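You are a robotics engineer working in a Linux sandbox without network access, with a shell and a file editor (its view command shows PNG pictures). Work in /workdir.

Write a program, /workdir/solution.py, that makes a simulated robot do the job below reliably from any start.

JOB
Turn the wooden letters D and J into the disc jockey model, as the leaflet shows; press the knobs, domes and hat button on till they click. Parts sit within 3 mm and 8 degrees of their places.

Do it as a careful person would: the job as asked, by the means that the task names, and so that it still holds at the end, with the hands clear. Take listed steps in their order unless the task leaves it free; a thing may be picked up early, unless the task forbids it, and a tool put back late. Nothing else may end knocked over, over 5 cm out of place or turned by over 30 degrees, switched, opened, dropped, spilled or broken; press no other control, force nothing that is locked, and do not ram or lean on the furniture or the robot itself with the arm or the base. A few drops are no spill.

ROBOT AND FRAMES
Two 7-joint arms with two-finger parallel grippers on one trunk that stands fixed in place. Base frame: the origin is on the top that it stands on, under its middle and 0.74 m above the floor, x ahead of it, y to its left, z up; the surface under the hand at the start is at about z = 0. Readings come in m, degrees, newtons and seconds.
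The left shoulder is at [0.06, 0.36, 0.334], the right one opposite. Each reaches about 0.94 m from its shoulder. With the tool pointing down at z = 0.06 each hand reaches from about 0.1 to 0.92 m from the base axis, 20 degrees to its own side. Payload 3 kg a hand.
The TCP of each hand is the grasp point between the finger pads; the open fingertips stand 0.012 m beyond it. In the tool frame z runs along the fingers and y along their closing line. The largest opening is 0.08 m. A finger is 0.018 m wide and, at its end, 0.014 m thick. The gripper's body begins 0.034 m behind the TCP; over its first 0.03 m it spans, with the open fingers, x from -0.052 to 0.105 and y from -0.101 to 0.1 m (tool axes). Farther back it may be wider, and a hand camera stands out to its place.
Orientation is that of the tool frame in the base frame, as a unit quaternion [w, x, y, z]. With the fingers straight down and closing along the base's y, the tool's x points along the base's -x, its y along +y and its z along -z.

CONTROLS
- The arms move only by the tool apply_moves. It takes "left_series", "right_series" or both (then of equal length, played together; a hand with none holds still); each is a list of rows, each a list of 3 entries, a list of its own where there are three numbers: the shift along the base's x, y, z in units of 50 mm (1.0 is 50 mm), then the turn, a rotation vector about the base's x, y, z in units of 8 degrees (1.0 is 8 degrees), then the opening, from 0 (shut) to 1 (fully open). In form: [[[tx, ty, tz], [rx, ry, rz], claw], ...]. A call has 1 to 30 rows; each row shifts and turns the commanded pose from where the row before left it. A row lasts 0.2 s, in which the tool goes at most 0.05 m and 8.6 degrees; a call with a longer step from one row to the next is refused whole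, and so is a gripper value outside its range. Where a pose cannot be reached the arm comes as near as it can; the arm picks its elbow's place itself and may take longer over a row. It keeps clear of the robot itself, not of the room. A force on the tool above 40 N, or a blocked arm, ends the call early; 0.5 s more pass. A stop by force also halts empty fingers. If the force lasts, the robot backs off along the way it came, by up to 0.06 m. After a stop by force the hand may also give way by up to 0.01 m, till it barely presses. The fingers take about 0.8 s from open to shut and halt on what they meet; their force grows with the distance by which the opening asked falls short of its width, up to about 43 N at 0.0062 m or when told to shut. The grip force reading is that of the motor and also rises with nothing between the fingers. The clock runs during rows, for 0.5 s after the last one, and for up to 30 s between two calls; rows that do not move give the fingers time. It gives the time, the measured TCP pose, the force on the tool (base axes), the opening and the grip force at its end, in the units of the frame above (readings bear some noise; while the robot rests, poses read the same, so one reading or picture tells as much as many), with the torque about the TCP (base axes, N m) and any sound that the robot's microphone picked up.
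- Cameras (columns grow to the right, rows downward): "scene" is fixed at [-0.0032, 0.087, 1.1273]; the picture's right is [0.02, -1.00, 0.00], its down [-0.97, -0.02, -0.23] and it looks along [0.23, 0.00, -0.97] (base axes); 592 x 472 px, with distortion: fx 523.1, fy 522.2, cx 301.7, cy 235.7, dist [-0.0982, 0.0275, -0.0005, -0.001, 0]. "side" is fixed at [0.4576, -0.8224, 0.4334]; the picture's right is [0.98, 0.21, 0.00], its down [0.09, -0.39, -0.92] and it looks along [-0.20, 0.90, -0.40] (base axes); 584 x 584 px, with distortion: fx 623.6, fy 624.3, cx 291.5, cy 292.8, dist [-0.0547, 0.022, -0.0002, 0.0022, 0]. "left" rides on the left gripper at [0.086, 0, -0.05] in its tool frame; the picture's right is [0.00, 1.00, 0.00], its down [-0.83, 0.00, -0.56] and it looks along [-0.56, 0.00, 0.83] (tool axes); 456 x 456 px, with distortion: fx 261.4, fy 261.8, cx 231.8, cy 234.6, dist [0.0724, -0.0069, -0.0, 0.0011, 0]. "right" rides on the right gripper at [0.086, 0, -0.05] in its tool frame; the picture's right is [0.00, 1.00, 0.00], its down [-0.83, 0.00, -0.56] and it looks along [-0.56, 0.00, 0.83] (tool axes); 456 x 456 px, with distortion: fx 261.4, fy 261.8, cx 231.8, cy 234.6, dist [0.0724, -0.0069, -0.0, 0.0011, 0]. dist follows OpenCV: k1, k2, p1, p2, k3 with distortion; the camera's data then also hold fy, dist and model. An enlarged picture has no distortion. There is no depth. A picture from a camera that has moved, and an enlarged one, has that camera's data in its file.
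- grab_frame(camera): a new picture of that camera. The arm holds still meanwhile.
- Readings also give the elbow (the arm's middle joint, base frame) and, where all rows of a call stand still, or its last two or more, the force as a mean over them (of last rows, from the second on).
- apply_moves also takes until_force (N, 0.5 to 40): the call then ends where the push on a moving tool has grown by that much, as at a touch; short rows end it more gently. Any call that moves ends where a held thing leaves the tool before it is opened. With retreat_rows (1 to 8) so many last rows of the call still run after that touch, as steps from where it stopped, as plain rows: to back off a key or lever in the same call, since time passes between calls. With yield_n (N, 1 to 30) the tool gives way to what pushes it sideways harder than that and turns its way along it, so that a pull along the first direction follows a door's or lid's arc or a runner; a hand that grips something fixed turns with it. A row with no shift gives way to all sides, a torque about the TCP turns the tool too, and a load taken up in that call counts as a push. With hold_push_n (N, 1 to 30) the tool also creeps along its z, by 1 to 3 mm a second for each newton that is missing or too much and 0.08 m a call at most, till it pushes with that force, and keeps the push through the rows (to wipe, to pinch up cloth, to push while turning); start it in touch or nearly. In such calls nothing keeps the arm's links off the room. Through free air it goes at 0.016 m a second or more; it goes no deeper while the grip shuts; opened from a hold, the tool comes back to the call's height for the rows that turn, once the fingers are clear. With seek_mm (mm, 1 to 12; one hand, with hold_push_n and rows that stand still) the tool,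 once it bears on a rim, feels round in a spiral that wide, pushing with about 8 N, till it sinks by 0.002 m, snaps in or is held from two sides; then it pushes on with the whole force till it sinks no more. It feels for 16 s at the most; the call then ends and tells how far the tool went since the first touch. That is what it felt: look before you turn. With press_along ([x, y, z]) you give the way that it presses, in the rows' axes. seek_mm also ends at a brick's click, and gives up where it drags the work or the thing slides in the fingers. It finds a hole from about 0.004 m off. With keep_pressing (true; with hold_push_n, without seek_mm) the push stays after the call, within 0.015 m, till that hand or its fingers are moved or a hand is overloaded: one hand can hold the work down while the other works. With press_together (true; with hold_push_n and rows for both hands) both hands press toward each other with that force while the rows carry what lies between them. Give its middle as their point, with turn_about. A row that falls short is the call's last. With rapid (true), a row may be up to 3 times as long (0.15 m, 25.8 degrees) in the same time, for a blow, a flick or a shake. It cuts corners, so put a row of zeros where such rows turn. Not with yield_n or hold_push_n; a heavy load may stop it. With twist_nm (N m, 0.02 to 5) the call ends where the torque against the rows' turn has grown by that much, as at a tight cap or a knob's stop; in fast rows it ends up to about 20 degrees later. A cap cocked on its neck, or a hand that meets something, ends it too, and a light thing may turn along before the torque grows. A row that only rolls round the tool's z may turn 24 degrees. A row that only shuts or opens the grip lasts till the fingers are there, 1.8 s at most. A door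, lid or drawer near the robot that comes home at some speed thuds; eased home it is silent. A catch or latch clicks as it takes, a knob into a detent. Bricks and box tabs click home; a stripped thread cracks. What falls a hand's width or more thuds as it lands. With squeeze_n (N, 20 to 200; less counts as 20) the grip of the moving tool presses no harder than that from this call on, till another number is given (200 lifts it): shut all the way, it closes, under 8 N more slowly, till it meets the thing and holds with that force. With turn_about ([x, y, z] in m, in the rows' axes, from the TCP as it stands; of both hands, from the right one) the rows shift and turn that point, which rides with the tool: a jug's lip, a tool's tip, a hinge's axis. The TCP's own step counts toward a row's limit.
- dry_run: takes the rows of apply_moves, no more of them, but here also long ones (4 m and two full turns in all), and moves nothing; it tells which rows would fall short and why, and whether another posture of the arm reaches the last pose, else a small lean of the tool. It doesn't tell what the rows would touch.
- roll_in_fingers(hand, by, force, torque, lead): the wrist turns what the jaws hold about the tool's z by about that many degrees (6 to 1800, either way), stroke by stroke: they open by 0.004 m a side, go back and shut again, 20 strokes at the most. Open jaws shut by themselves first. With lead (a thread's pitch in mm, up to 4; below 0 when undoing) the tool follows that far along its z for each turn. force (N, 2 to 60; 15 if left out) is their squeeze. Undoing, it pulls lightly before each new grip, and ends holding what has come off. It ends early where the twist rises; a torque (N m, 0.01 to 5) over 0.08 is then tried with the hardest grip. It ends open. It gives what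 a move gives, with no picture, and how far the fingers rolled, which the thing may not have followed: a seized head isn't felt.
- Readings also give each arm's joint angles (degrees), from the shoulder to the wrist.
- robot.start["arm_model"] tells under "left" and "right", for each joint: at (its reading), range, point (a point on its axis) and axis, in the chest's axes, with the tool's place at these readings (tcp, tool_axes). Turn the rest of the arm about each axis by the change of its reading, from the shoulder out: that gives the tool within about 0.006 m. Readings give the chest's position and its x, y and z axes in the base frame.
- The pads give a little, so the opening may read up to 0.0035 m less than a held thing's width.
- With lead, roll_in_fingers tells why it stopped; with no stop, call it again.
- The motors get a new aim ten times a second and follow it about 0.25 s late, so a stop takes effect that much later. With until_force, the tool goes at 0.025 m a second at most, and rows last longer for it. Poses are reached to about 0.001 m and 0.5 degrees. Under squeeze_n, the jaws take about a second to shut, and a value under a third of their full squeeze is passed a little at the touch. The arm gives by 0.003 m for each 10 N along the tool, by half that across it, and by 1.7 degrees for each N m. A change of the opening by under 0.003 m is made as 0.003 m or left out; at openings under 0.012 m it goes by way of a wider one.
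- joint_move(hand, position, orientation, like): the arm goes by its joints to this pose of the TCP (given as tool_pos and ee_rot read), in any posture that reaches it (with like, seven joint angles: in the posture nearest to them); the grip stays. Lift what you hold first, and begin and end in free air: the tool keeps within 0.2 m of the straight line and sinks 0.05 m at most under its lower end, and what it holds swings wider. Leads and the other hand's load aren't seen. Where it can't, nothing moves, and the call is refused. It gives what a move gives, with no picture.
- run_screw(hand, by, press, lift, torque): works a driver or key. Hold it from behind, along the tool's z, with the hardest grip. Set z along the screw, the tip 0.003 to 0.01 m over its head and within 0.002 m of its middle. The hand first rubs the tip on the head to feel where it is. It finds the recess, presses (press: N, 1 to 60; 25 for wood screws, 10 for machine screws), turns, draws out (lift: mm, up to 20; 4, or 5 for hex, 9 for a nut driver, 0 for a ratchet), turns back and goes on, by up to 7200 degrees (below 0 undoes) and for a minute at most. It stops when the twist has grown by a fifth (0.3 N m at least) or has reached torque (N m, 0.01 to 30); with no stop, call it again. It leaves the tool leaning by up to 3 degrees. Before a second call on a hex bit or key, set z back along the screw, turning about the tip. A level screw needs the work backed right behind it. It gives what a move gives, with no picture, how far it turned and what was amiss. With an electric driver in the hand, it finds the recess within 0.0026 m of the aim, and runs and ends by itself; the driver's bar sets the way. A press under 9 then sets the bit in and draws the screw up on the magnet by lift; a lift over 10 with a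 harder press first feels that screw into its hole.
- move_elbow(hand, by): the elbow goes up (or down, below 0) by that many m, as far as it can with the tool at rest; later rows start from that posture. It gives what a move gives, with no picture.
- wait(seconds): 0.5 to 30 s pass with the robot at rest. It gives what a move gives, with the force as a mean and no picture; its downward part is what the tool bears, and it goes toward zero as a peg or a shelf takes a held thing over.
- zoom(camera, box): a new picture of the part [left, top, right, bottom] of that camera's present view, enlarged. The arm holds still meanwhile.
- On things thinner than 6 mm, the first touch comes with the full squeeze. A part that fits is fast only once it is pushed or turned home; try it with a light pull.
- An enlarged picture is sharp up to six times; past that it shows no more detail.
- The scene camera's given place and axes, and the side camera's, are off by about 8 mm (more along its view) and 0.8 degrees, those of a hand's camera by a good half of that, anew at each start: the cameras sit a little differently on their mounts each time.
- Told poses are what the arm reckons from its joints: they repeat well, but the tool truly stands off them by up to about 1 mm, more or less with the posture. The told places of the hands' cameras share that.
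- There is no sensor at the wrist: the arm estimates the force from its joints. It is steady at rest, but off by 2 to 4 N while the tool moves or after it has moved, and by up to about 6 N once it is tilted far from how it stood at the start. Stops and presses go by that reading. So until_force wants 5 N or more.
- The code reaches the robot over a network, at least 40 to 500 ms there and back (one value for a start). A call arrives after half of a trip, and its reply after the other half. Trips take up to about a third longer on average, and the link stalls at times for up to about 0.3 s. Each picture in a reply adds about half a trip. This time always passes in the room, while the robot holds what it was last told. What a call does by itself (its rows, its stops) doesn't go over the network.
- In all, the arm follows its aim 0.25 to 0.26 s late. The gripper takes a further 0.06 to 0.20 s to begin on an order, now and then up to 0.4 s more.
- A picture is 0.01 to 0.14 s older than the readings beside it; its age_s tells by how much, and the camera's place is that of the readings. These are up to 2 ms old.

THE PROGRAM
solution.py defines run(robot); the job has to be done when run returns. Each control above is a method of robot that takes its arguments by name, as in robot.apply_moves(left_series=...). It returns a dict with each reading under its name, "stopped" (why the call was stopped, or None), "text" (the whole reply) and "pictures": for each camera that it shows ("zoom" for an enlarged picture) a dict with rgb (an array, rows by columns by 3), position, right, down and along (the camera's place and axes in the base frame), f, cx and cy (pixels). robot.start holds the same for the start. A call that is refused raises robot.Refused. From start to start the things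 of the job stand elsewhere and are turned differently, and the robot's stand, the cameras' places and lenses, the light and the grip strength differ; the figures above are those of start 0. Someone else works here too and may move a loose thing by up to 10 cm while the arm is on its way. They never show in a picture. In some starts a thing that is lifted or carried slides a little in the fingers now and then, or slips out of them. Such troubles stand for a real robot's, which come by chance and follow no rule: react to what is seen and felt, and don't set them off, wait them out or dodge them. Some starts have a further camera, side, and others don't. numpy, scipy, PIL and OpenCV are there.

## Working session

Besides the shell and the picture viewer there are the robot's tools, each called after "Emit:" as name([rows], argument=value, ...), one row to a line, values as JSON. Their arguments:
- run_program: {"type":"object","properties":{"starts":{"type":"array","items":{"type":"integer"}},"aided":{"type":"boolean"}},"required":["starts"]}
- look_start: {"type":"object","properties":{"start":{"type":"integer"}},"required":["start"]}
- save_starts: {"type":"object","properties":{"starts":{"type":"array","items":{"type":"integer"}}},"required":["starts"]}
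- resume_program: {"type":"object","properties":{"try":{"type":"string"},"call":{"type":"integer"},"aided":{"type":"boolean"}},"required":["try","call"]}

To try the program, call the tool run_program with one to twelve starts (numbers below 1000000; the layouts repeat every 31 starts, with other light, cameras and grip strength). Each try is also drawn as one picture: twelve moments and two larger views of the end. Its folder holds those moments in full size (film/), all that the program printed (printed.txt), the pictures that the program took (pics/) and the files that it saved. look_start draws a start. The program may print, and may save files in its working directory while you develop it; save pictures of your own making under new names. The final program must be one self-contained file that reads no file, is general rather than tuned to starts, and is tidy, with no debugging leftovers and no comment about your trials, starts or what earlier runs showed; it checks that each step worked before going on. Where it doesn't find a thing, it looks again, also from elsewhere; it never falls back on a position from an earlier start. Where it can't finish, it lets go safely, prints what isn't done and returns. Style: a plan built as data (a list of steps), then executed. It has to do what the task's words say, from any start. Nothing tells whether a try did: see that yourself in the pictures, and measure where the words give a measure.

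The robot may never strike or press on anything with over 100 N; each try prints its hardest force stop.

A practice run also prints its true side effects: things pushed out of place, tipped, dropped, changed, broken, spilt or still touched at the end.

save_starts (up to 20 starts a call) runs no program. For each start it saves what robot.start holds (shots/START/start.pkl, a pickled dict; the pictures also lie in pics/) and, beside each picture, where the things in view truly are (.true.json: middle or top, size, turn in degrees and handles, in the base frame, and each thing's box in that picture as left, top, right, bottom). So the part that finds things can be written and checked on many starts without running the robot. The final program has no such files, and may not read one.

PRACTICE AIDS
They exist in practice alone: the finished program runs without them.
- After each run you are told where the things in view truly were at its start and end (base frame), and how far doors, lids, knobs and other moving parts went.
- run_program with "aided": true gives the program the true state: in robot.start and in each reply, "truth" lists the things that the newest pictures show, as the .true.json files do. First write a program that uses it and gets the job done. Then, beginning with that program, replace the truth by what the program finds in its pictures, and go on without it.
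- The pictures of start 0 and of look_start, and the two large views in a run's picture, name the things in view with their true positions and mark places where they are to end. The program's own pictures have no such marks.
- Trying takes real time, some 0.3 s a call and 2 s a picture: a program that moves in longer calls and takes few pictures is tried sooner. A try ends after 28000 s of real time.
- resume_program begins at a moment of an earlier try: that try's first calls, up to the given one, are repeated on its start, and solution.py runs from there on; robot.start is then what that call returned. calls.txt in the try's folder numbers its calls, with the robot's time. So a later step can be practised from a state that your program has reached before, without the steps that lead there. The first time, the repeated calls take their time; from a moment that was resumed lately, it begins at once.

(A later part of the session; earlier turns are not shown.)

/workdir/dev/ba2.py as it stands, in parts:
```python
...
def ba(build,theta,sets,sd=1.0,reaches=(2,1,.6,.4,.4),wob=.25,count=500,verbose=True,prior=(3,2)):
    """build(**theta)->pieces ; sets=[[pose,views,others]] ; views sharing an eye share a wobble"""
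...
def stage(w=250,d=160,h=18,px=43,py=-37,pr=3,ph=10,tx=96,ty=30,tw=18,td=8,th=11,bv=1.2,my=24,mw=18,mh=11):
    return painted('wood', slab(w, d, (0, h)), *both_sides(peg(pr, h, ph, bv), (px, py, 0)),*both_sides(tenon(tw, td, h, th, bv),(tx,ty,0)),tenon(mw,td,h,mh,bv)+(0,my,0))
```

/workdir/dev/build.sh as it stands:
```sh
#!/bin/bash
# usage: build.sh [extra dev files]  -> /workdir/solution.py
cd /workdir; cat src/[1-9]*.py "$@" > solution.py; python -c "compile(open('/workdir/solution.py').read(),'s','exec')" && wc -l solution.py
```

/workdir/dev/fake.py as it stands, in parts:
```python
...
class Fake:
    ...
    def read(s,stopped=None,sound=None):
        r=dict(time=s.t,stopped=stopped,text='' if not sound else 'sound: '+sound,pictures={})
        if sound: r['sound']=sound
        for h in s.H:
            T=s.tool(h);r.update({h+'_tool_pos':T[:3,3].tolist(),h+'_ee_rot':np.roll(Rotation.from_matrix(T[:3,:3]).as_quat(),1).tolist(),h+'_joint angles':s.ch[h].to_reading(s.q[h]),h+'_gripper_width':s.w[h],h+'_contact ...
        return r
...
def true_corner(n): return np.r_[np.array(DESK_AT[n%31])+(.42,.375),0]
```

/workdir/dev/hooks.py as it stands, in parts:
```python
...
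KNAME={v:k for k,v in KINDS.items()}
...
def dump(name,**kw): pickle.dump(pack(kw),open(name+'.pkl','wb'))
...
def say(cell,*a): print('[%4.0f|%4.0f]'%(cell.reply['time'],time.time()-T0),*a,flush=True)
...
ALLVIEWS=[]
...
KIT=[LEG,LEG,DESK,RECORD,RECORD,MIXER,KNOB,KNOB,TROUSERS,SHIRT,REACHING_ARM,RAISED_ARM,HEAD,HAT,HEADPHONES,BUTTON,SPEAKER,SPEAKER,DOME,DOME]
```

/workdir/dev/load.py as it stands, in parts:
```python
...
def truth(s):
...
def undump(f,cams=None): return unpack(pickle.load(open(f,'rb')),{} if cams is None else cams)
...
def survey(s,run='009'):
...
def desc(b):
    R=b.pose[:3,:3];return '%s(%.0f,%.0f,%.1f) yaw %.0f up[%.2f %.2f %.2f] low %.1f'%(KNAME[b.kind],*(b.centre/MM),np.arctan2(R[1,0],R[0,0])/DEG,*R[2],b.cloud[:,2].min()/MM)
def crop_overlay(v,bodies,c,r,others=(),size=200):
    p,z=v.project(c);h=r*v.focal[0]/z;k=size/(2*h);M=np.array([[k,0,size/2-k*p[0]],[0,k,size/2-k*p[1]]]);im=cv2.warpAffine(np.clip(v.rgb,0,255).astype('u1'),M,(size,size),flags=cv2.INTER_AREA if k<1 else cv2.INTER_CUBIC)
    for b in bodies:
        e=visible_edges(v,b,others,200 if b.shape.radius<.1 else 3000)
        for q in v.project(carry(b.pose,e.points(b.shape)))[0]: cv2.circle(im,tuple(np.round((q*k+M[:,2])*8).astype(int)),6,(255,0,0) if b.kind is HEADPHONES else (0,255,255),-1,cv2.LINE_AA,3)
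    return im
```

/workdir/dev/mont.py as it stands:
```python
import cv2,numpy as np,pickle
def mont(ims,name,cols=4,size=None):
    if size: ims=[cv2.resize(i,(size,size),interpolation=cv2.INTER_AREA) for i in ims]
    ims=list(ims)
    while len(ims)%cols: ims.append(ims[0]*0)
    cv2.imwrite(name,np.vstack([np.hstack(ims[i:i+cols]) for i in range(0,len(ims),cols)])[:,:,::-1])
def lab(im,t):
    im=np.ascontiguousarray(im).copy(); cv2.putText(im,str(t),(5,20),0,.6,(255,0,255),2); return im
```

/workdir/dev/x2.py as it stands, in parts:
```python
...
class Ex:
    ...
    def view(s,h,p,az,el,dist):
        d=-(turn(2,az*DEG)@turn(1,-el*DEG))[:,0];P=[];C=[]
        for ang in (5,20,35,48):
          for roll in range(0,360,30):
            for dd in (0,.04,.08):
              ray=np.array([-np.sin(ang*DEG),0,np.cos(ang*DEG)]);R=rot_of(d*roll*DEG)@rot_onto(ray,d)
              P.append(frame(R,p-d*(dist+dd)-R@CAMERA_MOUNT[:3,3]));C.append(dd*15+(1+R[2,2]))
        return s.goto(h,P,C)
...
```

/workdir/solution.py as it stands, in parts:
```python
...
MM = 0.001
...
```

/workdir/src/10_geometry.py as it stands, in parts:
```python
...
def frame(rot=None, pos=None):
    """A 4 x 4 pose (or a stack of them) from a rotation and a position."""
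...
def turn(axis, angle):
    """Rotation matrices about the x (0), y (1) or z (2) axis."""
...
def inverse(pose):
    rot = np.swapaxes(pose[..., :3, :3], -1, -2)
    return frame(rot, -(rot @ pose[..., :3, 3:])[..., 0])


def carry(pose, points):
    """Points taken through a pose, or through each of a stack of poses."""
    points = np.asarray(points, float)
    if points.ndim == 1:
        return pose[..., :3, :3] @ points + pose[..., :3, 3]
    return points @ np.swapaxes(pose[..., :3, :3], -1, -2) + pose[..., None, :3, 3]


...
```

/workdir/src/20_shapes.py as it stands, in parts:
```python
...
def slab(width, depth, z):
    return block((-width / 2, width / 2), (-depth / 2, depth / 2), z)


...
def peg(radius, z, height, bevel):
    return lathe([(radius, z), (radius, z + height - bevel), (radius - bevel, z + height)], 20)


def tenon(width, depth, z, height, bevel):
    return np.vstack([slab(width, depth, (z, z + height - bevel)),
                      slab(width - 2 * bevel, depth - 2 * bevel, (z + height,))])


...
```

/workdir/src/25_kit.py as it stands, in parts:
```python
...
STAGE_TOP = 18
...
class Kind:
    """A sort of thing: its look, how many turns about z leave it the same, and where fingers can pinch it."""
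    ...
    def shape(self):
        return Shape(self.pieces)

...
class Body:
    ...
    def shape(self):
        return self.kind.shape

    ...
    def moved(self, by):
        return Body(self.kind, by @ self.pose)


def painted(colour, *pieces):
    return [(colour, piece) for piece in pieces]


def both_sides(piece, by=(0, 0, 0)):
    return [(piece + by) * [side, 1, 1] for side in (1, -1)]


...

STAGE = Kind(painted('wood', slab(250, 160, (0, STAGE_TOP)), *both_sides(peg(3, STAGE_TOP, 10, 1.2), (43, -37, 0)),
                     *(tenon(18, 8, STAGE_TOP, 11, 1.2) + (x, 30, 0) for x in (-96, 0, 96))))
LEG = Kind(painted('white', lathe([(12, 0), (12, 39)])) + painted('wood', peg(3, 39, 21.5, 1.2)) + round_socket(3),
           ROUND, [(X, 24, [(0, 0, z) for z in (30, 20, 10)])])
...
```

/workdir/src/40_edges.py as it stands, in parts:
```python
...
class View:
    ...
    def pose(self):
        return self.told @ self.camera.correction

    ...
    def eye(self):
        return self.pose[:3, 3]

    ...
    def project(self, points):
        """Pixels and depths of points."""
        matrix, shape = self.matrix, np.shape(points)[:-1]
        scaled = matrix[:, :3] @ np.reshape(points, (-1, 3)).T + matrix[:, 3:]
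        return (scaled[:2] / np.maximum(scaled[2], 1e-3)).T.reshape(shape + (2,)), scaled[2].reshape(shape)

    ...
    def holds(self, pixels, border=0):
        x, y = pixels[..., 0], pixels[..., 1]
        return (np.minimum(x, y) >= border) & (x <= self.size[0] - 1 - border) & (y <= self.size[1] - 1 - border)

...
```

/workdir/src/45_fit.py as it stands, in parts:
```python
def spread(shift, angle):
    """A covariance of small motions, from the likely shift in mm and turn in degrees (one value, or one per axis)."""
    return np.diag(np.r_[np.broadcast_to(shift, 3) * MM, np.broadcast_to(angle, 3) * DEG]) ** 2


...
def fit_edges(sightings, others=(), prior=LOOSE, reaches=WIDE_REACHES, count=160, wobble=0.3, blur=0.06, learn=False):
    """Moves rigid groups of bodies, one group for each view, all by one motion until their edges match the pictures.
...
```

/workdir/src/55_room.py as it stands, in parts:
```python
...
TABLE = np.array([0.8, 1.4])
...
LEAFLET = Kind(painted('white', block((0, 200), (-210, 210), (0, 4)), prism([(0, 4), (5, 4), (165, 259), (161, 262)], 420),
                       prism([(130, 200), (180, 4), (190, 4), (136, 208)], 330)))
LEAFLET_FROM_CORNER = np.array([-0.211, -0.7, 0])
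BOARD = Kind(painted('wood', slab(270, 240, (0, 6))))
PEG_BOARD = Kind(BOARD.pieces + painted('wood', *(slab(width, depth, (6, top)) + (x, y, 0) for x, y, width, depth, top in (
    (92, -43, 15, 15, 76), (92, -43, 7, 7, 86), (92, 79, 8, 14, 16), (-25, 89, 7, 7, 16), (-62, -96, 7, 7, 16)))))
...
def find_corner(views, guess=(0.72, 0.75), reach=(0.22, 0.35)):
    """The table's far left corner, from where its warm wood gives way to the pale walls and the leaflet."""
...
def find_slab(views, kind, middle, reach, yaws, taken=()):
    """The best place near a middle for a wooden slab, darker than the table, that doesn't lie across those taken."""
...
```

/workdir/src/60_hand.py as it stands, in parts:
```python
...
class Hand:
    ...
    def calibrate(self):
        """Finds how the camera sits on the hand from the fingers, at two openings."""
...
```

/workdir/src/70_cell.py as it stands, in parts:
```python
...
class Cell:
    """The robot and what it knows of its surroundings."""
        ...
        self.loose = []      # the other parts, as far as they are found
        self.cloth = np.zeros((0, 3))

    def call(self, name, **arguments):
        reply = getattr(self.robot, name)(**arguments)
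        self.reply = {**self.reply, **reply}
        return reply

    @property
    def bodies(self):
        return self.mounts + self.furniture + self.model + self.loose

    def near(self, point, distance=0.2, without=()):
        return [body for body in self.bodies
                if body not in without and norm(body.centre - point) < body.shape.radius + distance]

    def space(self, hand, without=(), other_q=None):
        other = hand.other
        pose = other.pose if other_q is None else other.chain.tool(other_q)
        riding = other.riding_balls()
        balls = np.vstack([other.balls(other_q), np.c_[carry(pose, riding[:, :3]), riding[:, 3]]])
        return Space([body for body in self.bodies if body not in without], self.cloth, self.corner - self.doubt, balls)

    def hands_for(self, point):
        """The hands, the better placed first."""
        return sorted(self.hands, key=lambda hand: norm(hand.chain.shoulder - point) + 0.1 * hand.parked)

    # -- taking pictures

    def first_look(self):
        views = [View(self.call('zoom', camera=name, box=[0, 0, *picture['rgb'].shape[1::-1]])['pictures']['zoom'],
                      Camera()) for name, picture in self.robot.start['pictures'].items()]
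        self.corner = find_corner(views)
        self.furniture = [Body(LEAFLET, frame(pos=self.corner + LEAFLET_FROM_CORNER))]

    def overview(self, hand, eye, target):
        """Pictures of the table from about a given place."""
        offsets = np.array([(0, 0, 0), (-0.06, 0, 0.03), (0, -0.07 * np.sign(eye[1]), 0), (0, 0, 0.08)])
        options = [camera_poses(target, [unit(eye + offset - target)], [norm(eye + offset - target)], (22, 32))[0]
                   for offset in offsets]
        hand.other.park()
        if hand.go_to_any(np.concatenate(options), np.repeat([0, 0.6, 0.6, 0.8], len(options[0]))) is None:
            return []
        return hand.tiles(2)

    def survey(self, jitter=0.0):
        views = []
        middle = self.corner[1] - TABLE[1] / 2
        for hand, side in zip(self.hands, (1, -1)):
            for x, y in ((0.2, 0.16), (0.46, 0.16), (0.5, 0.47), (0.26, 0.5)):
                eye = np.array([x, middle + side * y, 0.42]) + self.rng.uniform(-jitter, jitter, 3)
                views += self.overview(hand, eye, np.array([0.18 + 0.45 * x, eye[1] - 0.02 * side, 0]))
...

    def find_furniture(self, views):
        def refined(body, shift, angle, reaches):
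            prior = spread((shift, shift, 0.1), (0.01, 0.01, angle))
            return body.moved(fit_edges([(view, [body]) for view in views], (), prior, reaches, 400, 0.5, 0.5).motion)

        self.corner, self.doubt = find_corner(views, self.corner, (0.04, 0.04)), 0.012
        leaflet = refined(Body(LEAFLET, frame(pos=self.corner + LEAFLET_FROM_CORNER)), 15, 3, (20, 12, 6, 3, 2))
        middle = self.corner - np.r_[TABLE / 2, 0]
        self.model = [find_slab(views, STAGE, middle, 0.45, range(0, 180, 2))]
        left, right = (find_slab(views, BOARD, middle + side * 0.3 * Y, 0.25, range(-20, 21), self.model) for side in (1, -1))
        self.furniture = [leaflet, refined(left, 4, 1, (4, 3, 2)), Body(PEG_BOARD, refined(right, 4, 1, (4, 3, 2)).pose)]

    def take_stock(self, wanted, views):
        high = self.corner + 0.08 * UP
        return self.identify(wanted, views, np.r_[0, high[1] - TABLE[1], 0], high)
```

View /workdir/tmp/a.png

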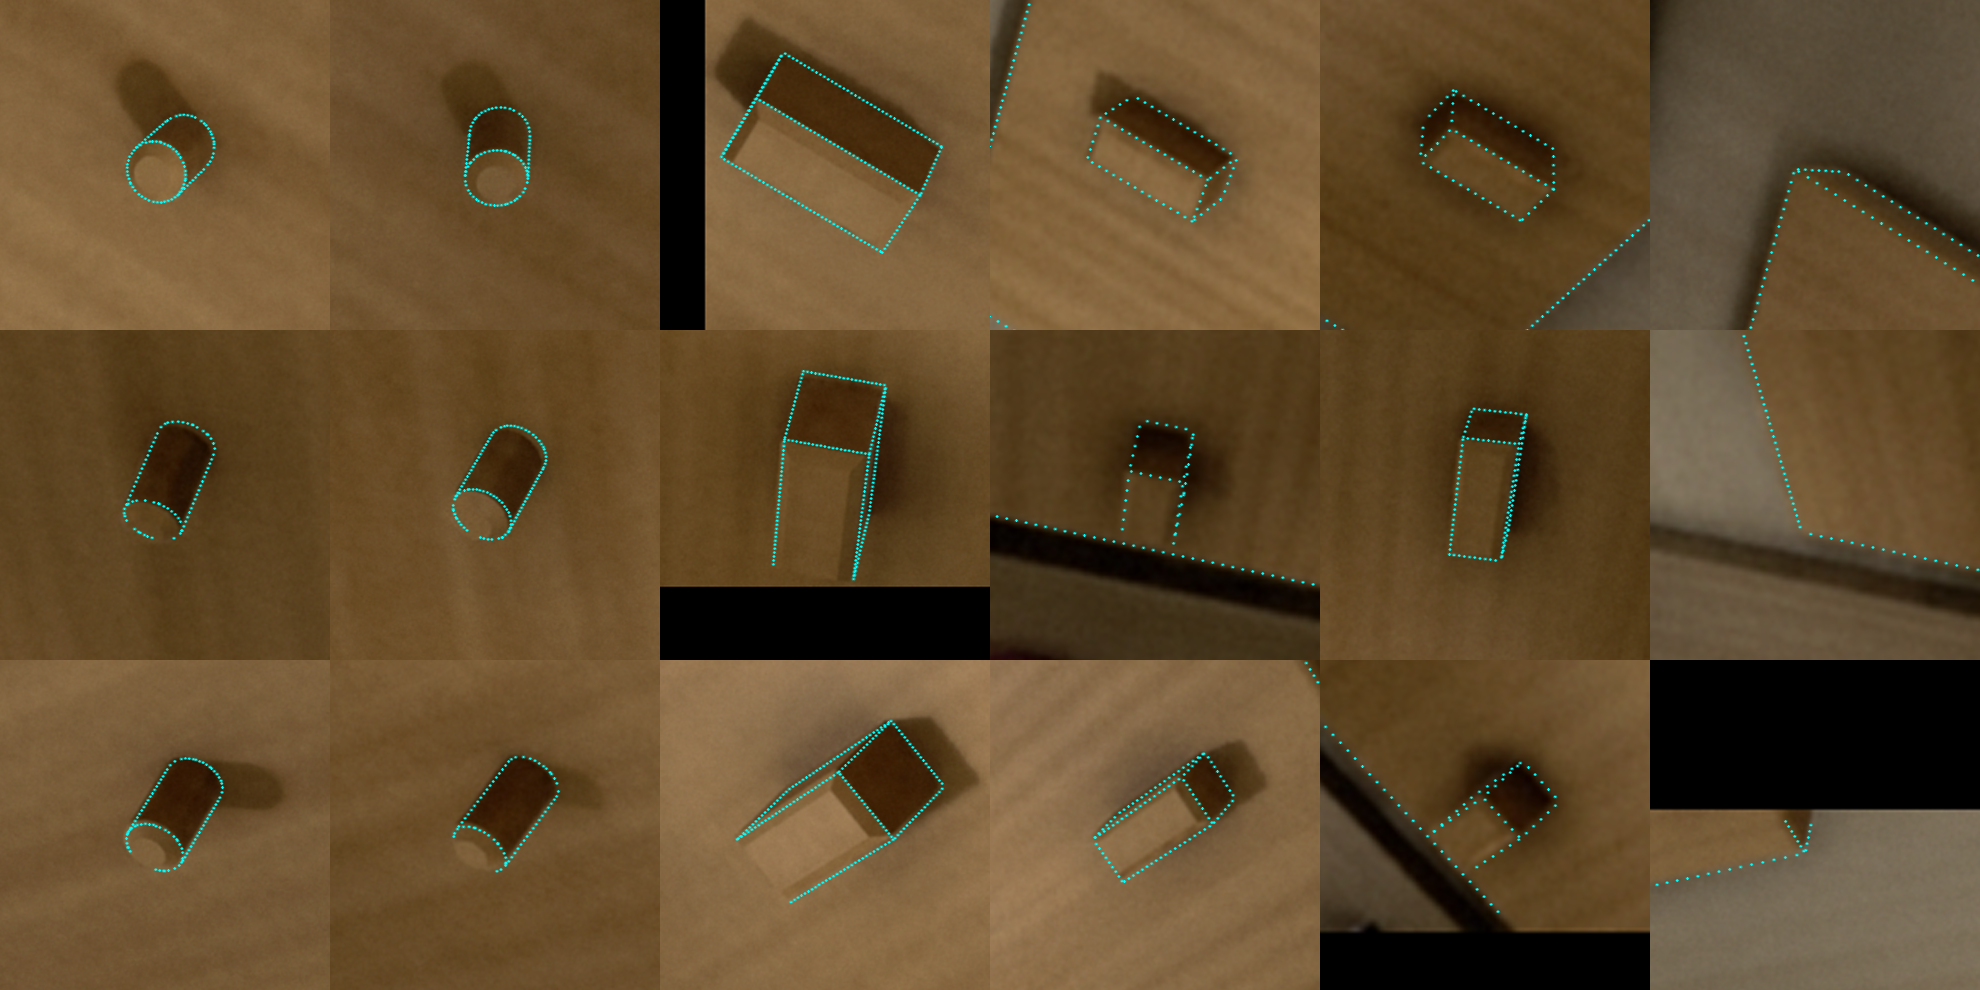

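```bash
cd /workdir; cat > tmp/s16.py <<'E'
import sys;sys.path.insert(0,'dev')
from ba2 import *
d=undump('runs/010_start4/stock.pkl');st=d['model'][0];oth=d['loose']+d['furniture']
V=[v for g in d['stage'] for v in g]
print(truth(4).get('model stage'))
b=st;f=fit_edges([(v,[b]) for g in d['stage'] for v in g[:5]],oth,spread((6,6,.5),(.2,.2,2)),(10,6,3,1.5,.8),400);best=b.moved(f.motion)
sets=[[best.pose,V,oth]]
th,k=ba(lambda **k:stage(h=18,bv=1.5,**k),dict(w=250,d=160,px=43,py=-42,my=24,mh=11,pr=3,ph=11.5,tx=96,ty=30,th=11),sets,count=1500,sd=1,reaches=(1.5,.8,.4,.4))
b=Body(k,sets[0][0]);print(b.pose)
ims=[]
for g in d['stage']:
    for v,p in ((g[7],(43,-42,23)),(g[6],(0,24,23))):
        for bb in ([],[b]):
            im=crop_overlay(v,bb,carry(b.pose,np.array(p)*MM),.012,size=400);ims.append(np.clip((im.astype(float)-25)*1.7,0,255).astype('u1'))
mont(ims,'tmp/a.png',4)
E
python tmp/s16.py
```

```text
[{'name': 'model stage', 'centre': [0.288, -0.069, 0.015], 'size': [0.25, 0.16, 0.029], 'yaw': 89.0, 'tilt': 0, 'foot_top_z': [0.0, 0.029], 'box': [254, 159, 383, 266]}]
w=249.29(0.20) d=158.93(0.14) px=43.06(0.04) py=-42.28(0.06) my=23.78(0.05) mh=10.80(0.07) pr=2.94(0.02) ph=11.73(0.06) tx=96.12(0.09) ty=29.82(0.06) th=10.81(0.08) | inl 0.76 wob 0.20
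[[ 0.025 -1.    -0.002  0.288]
 [ 1.     0.025 -0.    -0.069]
 [ 0.    -0.002  1.    -0.001]
 [ 0.     0.     0.     1.   ]]
```

View /workdir/tmp/a.png

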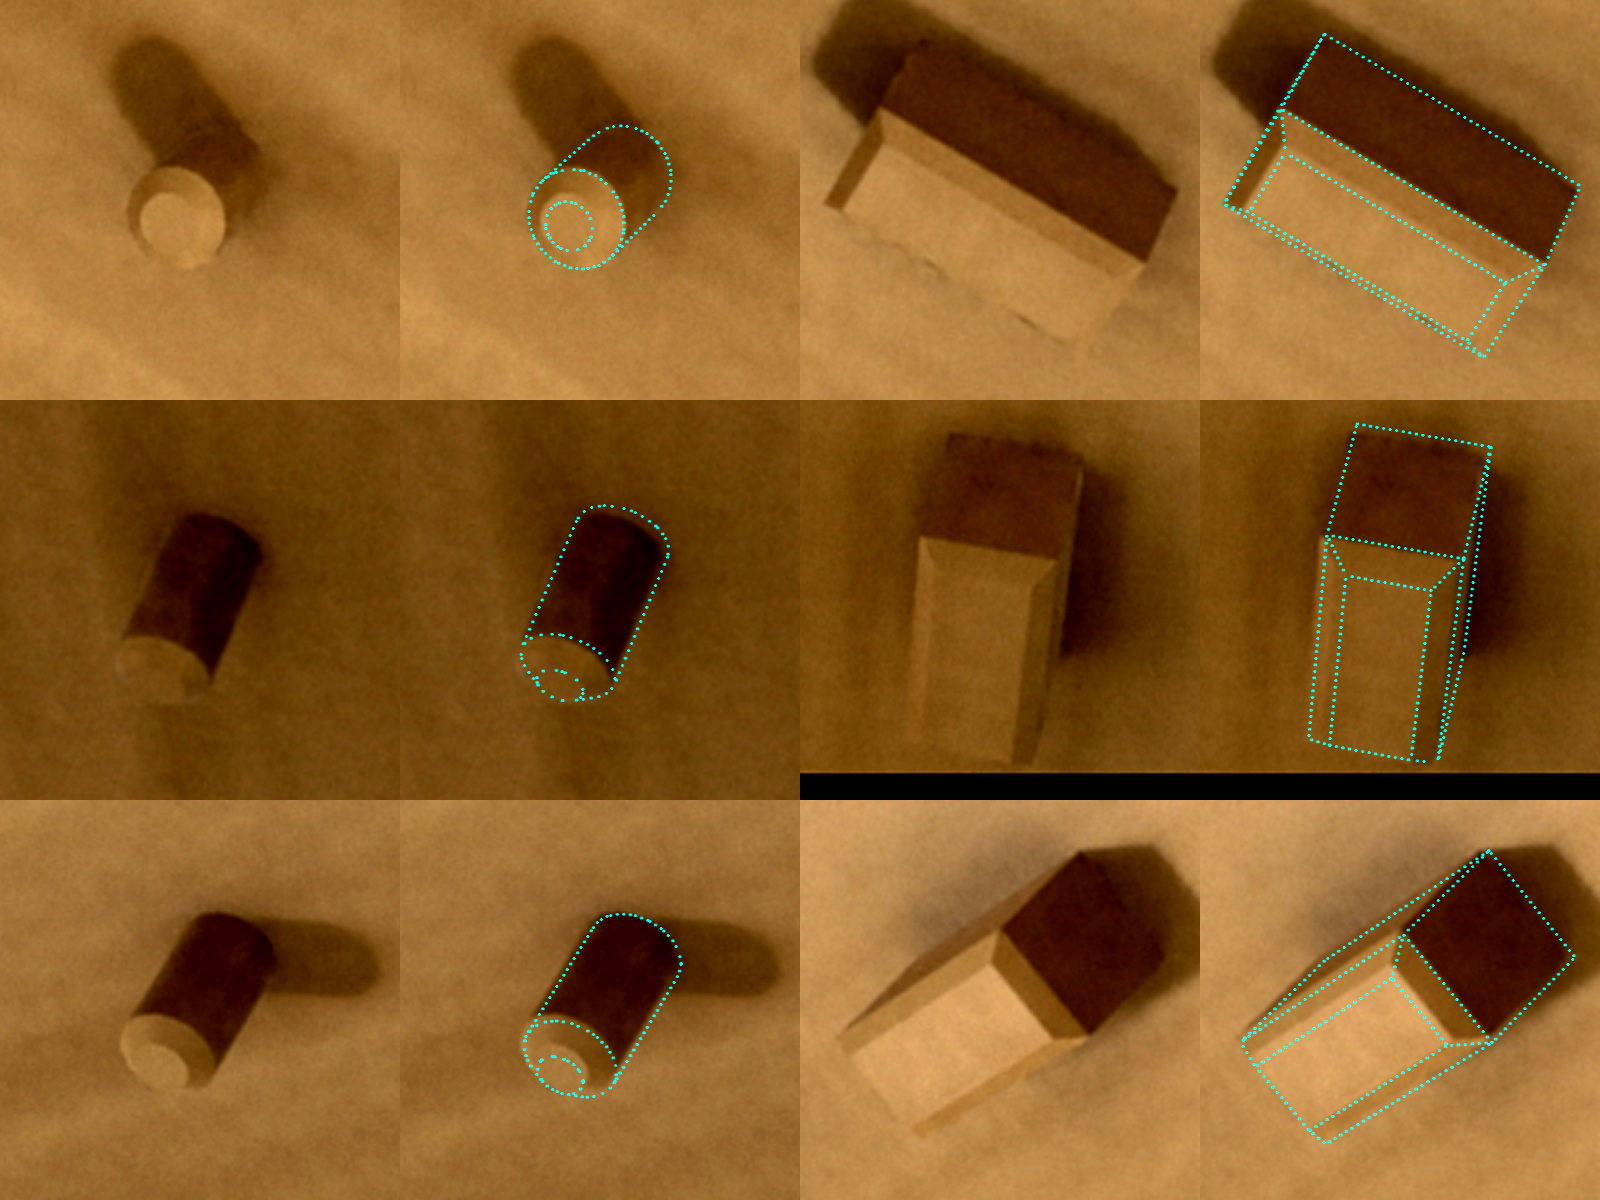

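```bash
cd /workdir; python - <<'E'
s=open('src/25_kit.py').read()
old=s[s.index("STAGE = Kind("):s.index("LEG = Kind(")]
new='''STAGE_PEGS = Kind(painted('wood', *both_sides(peg(3, STAGE_TOP, 11, 1), (43, -42, 0)),
                          *(tenon(18, 8, STAGE_TOP, 10.2, 1.1) + (x, y, 0) for x, y in ((-96, 30), (0, 24), (96, 30)))))
STAGE = Kind(painted('wood', slab(250, 160, (0, STAGE_TOP))) + STAGE_PEGS.pieces)
'''
open('src/25_kit.py','w').write(s.replace(old,new))
E
cat > tmp/s17.py <<'E'
import sys;sys.path.insert(0,'dev')
from load import *
import time
for s in (0,19,8,22,3,7):
    d=survey(s);V=d['views'];corner=true_corner(s);mid=corner-np.r_[TABLE/2,0]
    st=find_slab(V,STAGE,mid,.45,range(0,180,2));T=truth(s).get('model stage')
    t0=time.time();out=[]
    VV=[v for v in V if v.holds(v.project(st.cloud)[0]).mean()>.2]
    for sym in (0,1):
        b=Body(STAGE,st.pose@frame(turn(2,sym*np.pi)));f=fit_edges([(v,[b]) for v in VV],(),spread((8,8,.3),(.05,.05,2)),(14,9,6,3,1.5),400,.5,.3);b=b.moved(f.motion)
        g=fit_edges([(v,[Body(STAGE_PEGS,b.pose)]) for v in VV],(),spread((1,1,.3),(.05,.05,.3)),(2,1),200,.5,.3)
        out.append('%s sh %.2f pegs %.2f'%(desc(b)[:32],f.share,g.share))
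    print(s,len(VV),T and (T[0]['centre'],T[0]['yaw']),out,round(time.time()-t0,1))
E
python tmp/s17.py
```

```text
Traceback (most recent call last):
  File "/workdir/tmp/s17.py", line 5, in <module>
    d=survey(s);V=d['views'];corner=true_corner(s);mid=corner-np.r_[TABLE/2,0]
                                    ^^^^^^^^^^^
NameError: name 'true_corner' is not defined. Did you mean: 'find_corner'?
```

```bash
cd /workdir; sed -i 's/^from load import \*/from fake import */' tmp/s17.py; python tmp/s17.py
```

```text
0 9 ([0.222, 0.081, 0.015], -26.0) ['STAGE(222,82,13.8) yaw 154 up[0. sh 0.64 pegs 0.29', 'STAGE(222,82,13.6) yaw -26 up[-0 sh 0.82 pegs 0.79'] 0.3
19 9 ([0.335, -0.196, 0.015], 20.0) ['STAGE(334,-195,14.1) yaw 19 up[- sh 0.80 pegs 0.73', 'STAGE(334,-195,14.2) yaw -161 up sh 0.66 pegs 0.32'] 0.3
8 8 ([0.319, 0.244, 0.015], -88.0) ['STAGE(318,242,14.1) yaw 92 up[0. sh 0.66 pegs 0.27', 'STAGE(318,242,14.1) yaw -88 up[- sh 0.79 pegs 0.68'] 0.3
22 10 ([0.353, -0.17, 0.015], -90.0) ['STAGE(354,-170,13.8) yaw 91 up[0 sh 0.63 pegs 0.30', 'STAGE(354,-170,13.7) yaw -90 up[ sh 0.77 pegs 0.76'] 0.3
3 8 ([0.334, 0.035, 0.015], -84.0) ['STAGE(334,35,13.8) yaw 96 up[0.0 sh 0.62 pegs 0.26', 'STAGE(334,35,13.7) yaw -84 up[-0 sh 0.82 pegs 0.79'] 0.3
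7 8 ([0.329, -0.079, 0.015], -93.0) ['STAGE(330,-79,14.3) yaw 88 up[0. sh 0.55 pegs 0.32', 'STAGE(329,-79,14.1) yaw -92 up[- sh 0.68 pegs 0.65'] 0.3
```

```bash
cd /workdir; python - <<'E'
s=open('src/70_cell.py').read()
old=s[s.index("    def find_furniture"):s.index("    def take_stock")]
new='''    @property
    def table_middle(self):
        return self.corner - np.r_[TABLE / 2, 0]

    def find_stage(self, views):
        """Finds the stage, and by its pegs and what stands on them its front; tells whether that is certain."""
        slab_pose = find_slab(views, STAGE, self.table_middle, 0.45, range(0, 180, 2)).pose
        views = [view for view in views if view.holds(view.project(carry(slab_pose, STAGE.shape.cloud))[0]).mean() > 0.2]
        if not views:
            return False
        model, options = self.model or [Body(STAGE, np.eye(4))], []
        for half_turn in (0, np.pi):
            stage = Body(STAGE, slab_pose @ frame(turn(2, half_turn)))
            stage = stage.moved(fit_edges([(view, [stage]) for view in views], (), spread((8, 8, 0.3), (0.05, 0.05, 2)),
                                          (14, 9, 6, 3, 1.5), 400, 0.5, 0.3).motion)
            parts = [part.moved(stage.pose @ inverse(model[0].pose)) for part in model[1:]]
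            fit = fit_edges([(view, [Body(STAGE_PEGS, stage.pose)] + parts) for view in views], (),
                            spread((1, 1, 0.3), (0.05, 0.05, 0.3)), (2, 1), 200, 0.5, 0.3)
            options.append((fit.share, [stage] + parts))
        (worse, _), (share, self.model) = sorted(options, key=lambda option: option[0])
        return share > max(0.45, worse + 0.15)

    def find_furniture(self, views):
        def refined(body, shift, angle, reaches):
            prior = spread((shift, shift, 0.1), (0.01, 0.01, angle))
            return body.moved(fit_edges([(view, [body]) for view in views], (), prior, reaches, 400, 0.5, 0.5).motion)

        self.corner, self.doubt = find_corner(views, self.corner, (0.04, 0.04)), 0.012
        leaflet = refined(Body(LEAFLET, frame(pos=self.corner + LEAFLET_FROM_CORNER)), 15, 3, (20, 12, 6, 3, 2))
        certain = self.find_stage(views)
        left, right = (find_slab(views, BOARD, self.table_middle + side * 0.3 * Y, 0.25, range(-20, 21), self.model)
                       for side in (1, -1))
        self.furniture = [leaflet, refined(left, 4, 1, (4, 3, 2)), Body(PEG_BOARD, refined(right, 4, 1, (4, 3, 2)).pose)]
        return certain

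'''
open('src/70_cell.py','w').write(s.replace(old,new))
s=open('src/10_geometry.py').read()
E
cat > dev/e4.py <<'E'
def run(robot):
    c=Cell(robot); c.first_look()
    for h in c.hands: h.calibrate()
    views=c.survey(); ok=c.find_furniture(views)
    missing=c.take_stock(KIT,views); say(c,ok,'missing',[KNAME[k] for k in missing],'looks',len(ALLVIEWS)-40)
    dump('stock',views=views,close=ALLVIEWS[40:],calib=ALLVIEWS[:8],loose=c.loose,model=c.model,furniture=c.furniture,cloth=c.cloth,corner=c.corner)
E
dev/build.sh dev/hooks.py dev/e4.py; free -m; df -h /workdir | tail -1
```

```text
1786 solution.py
               total        used        free      shared  buff/cache   available
Mem:            3984         370        3392          13         441        3614
Swap:              0           0           0
/dev/vda        252G  2.2G   80G   3% /
```

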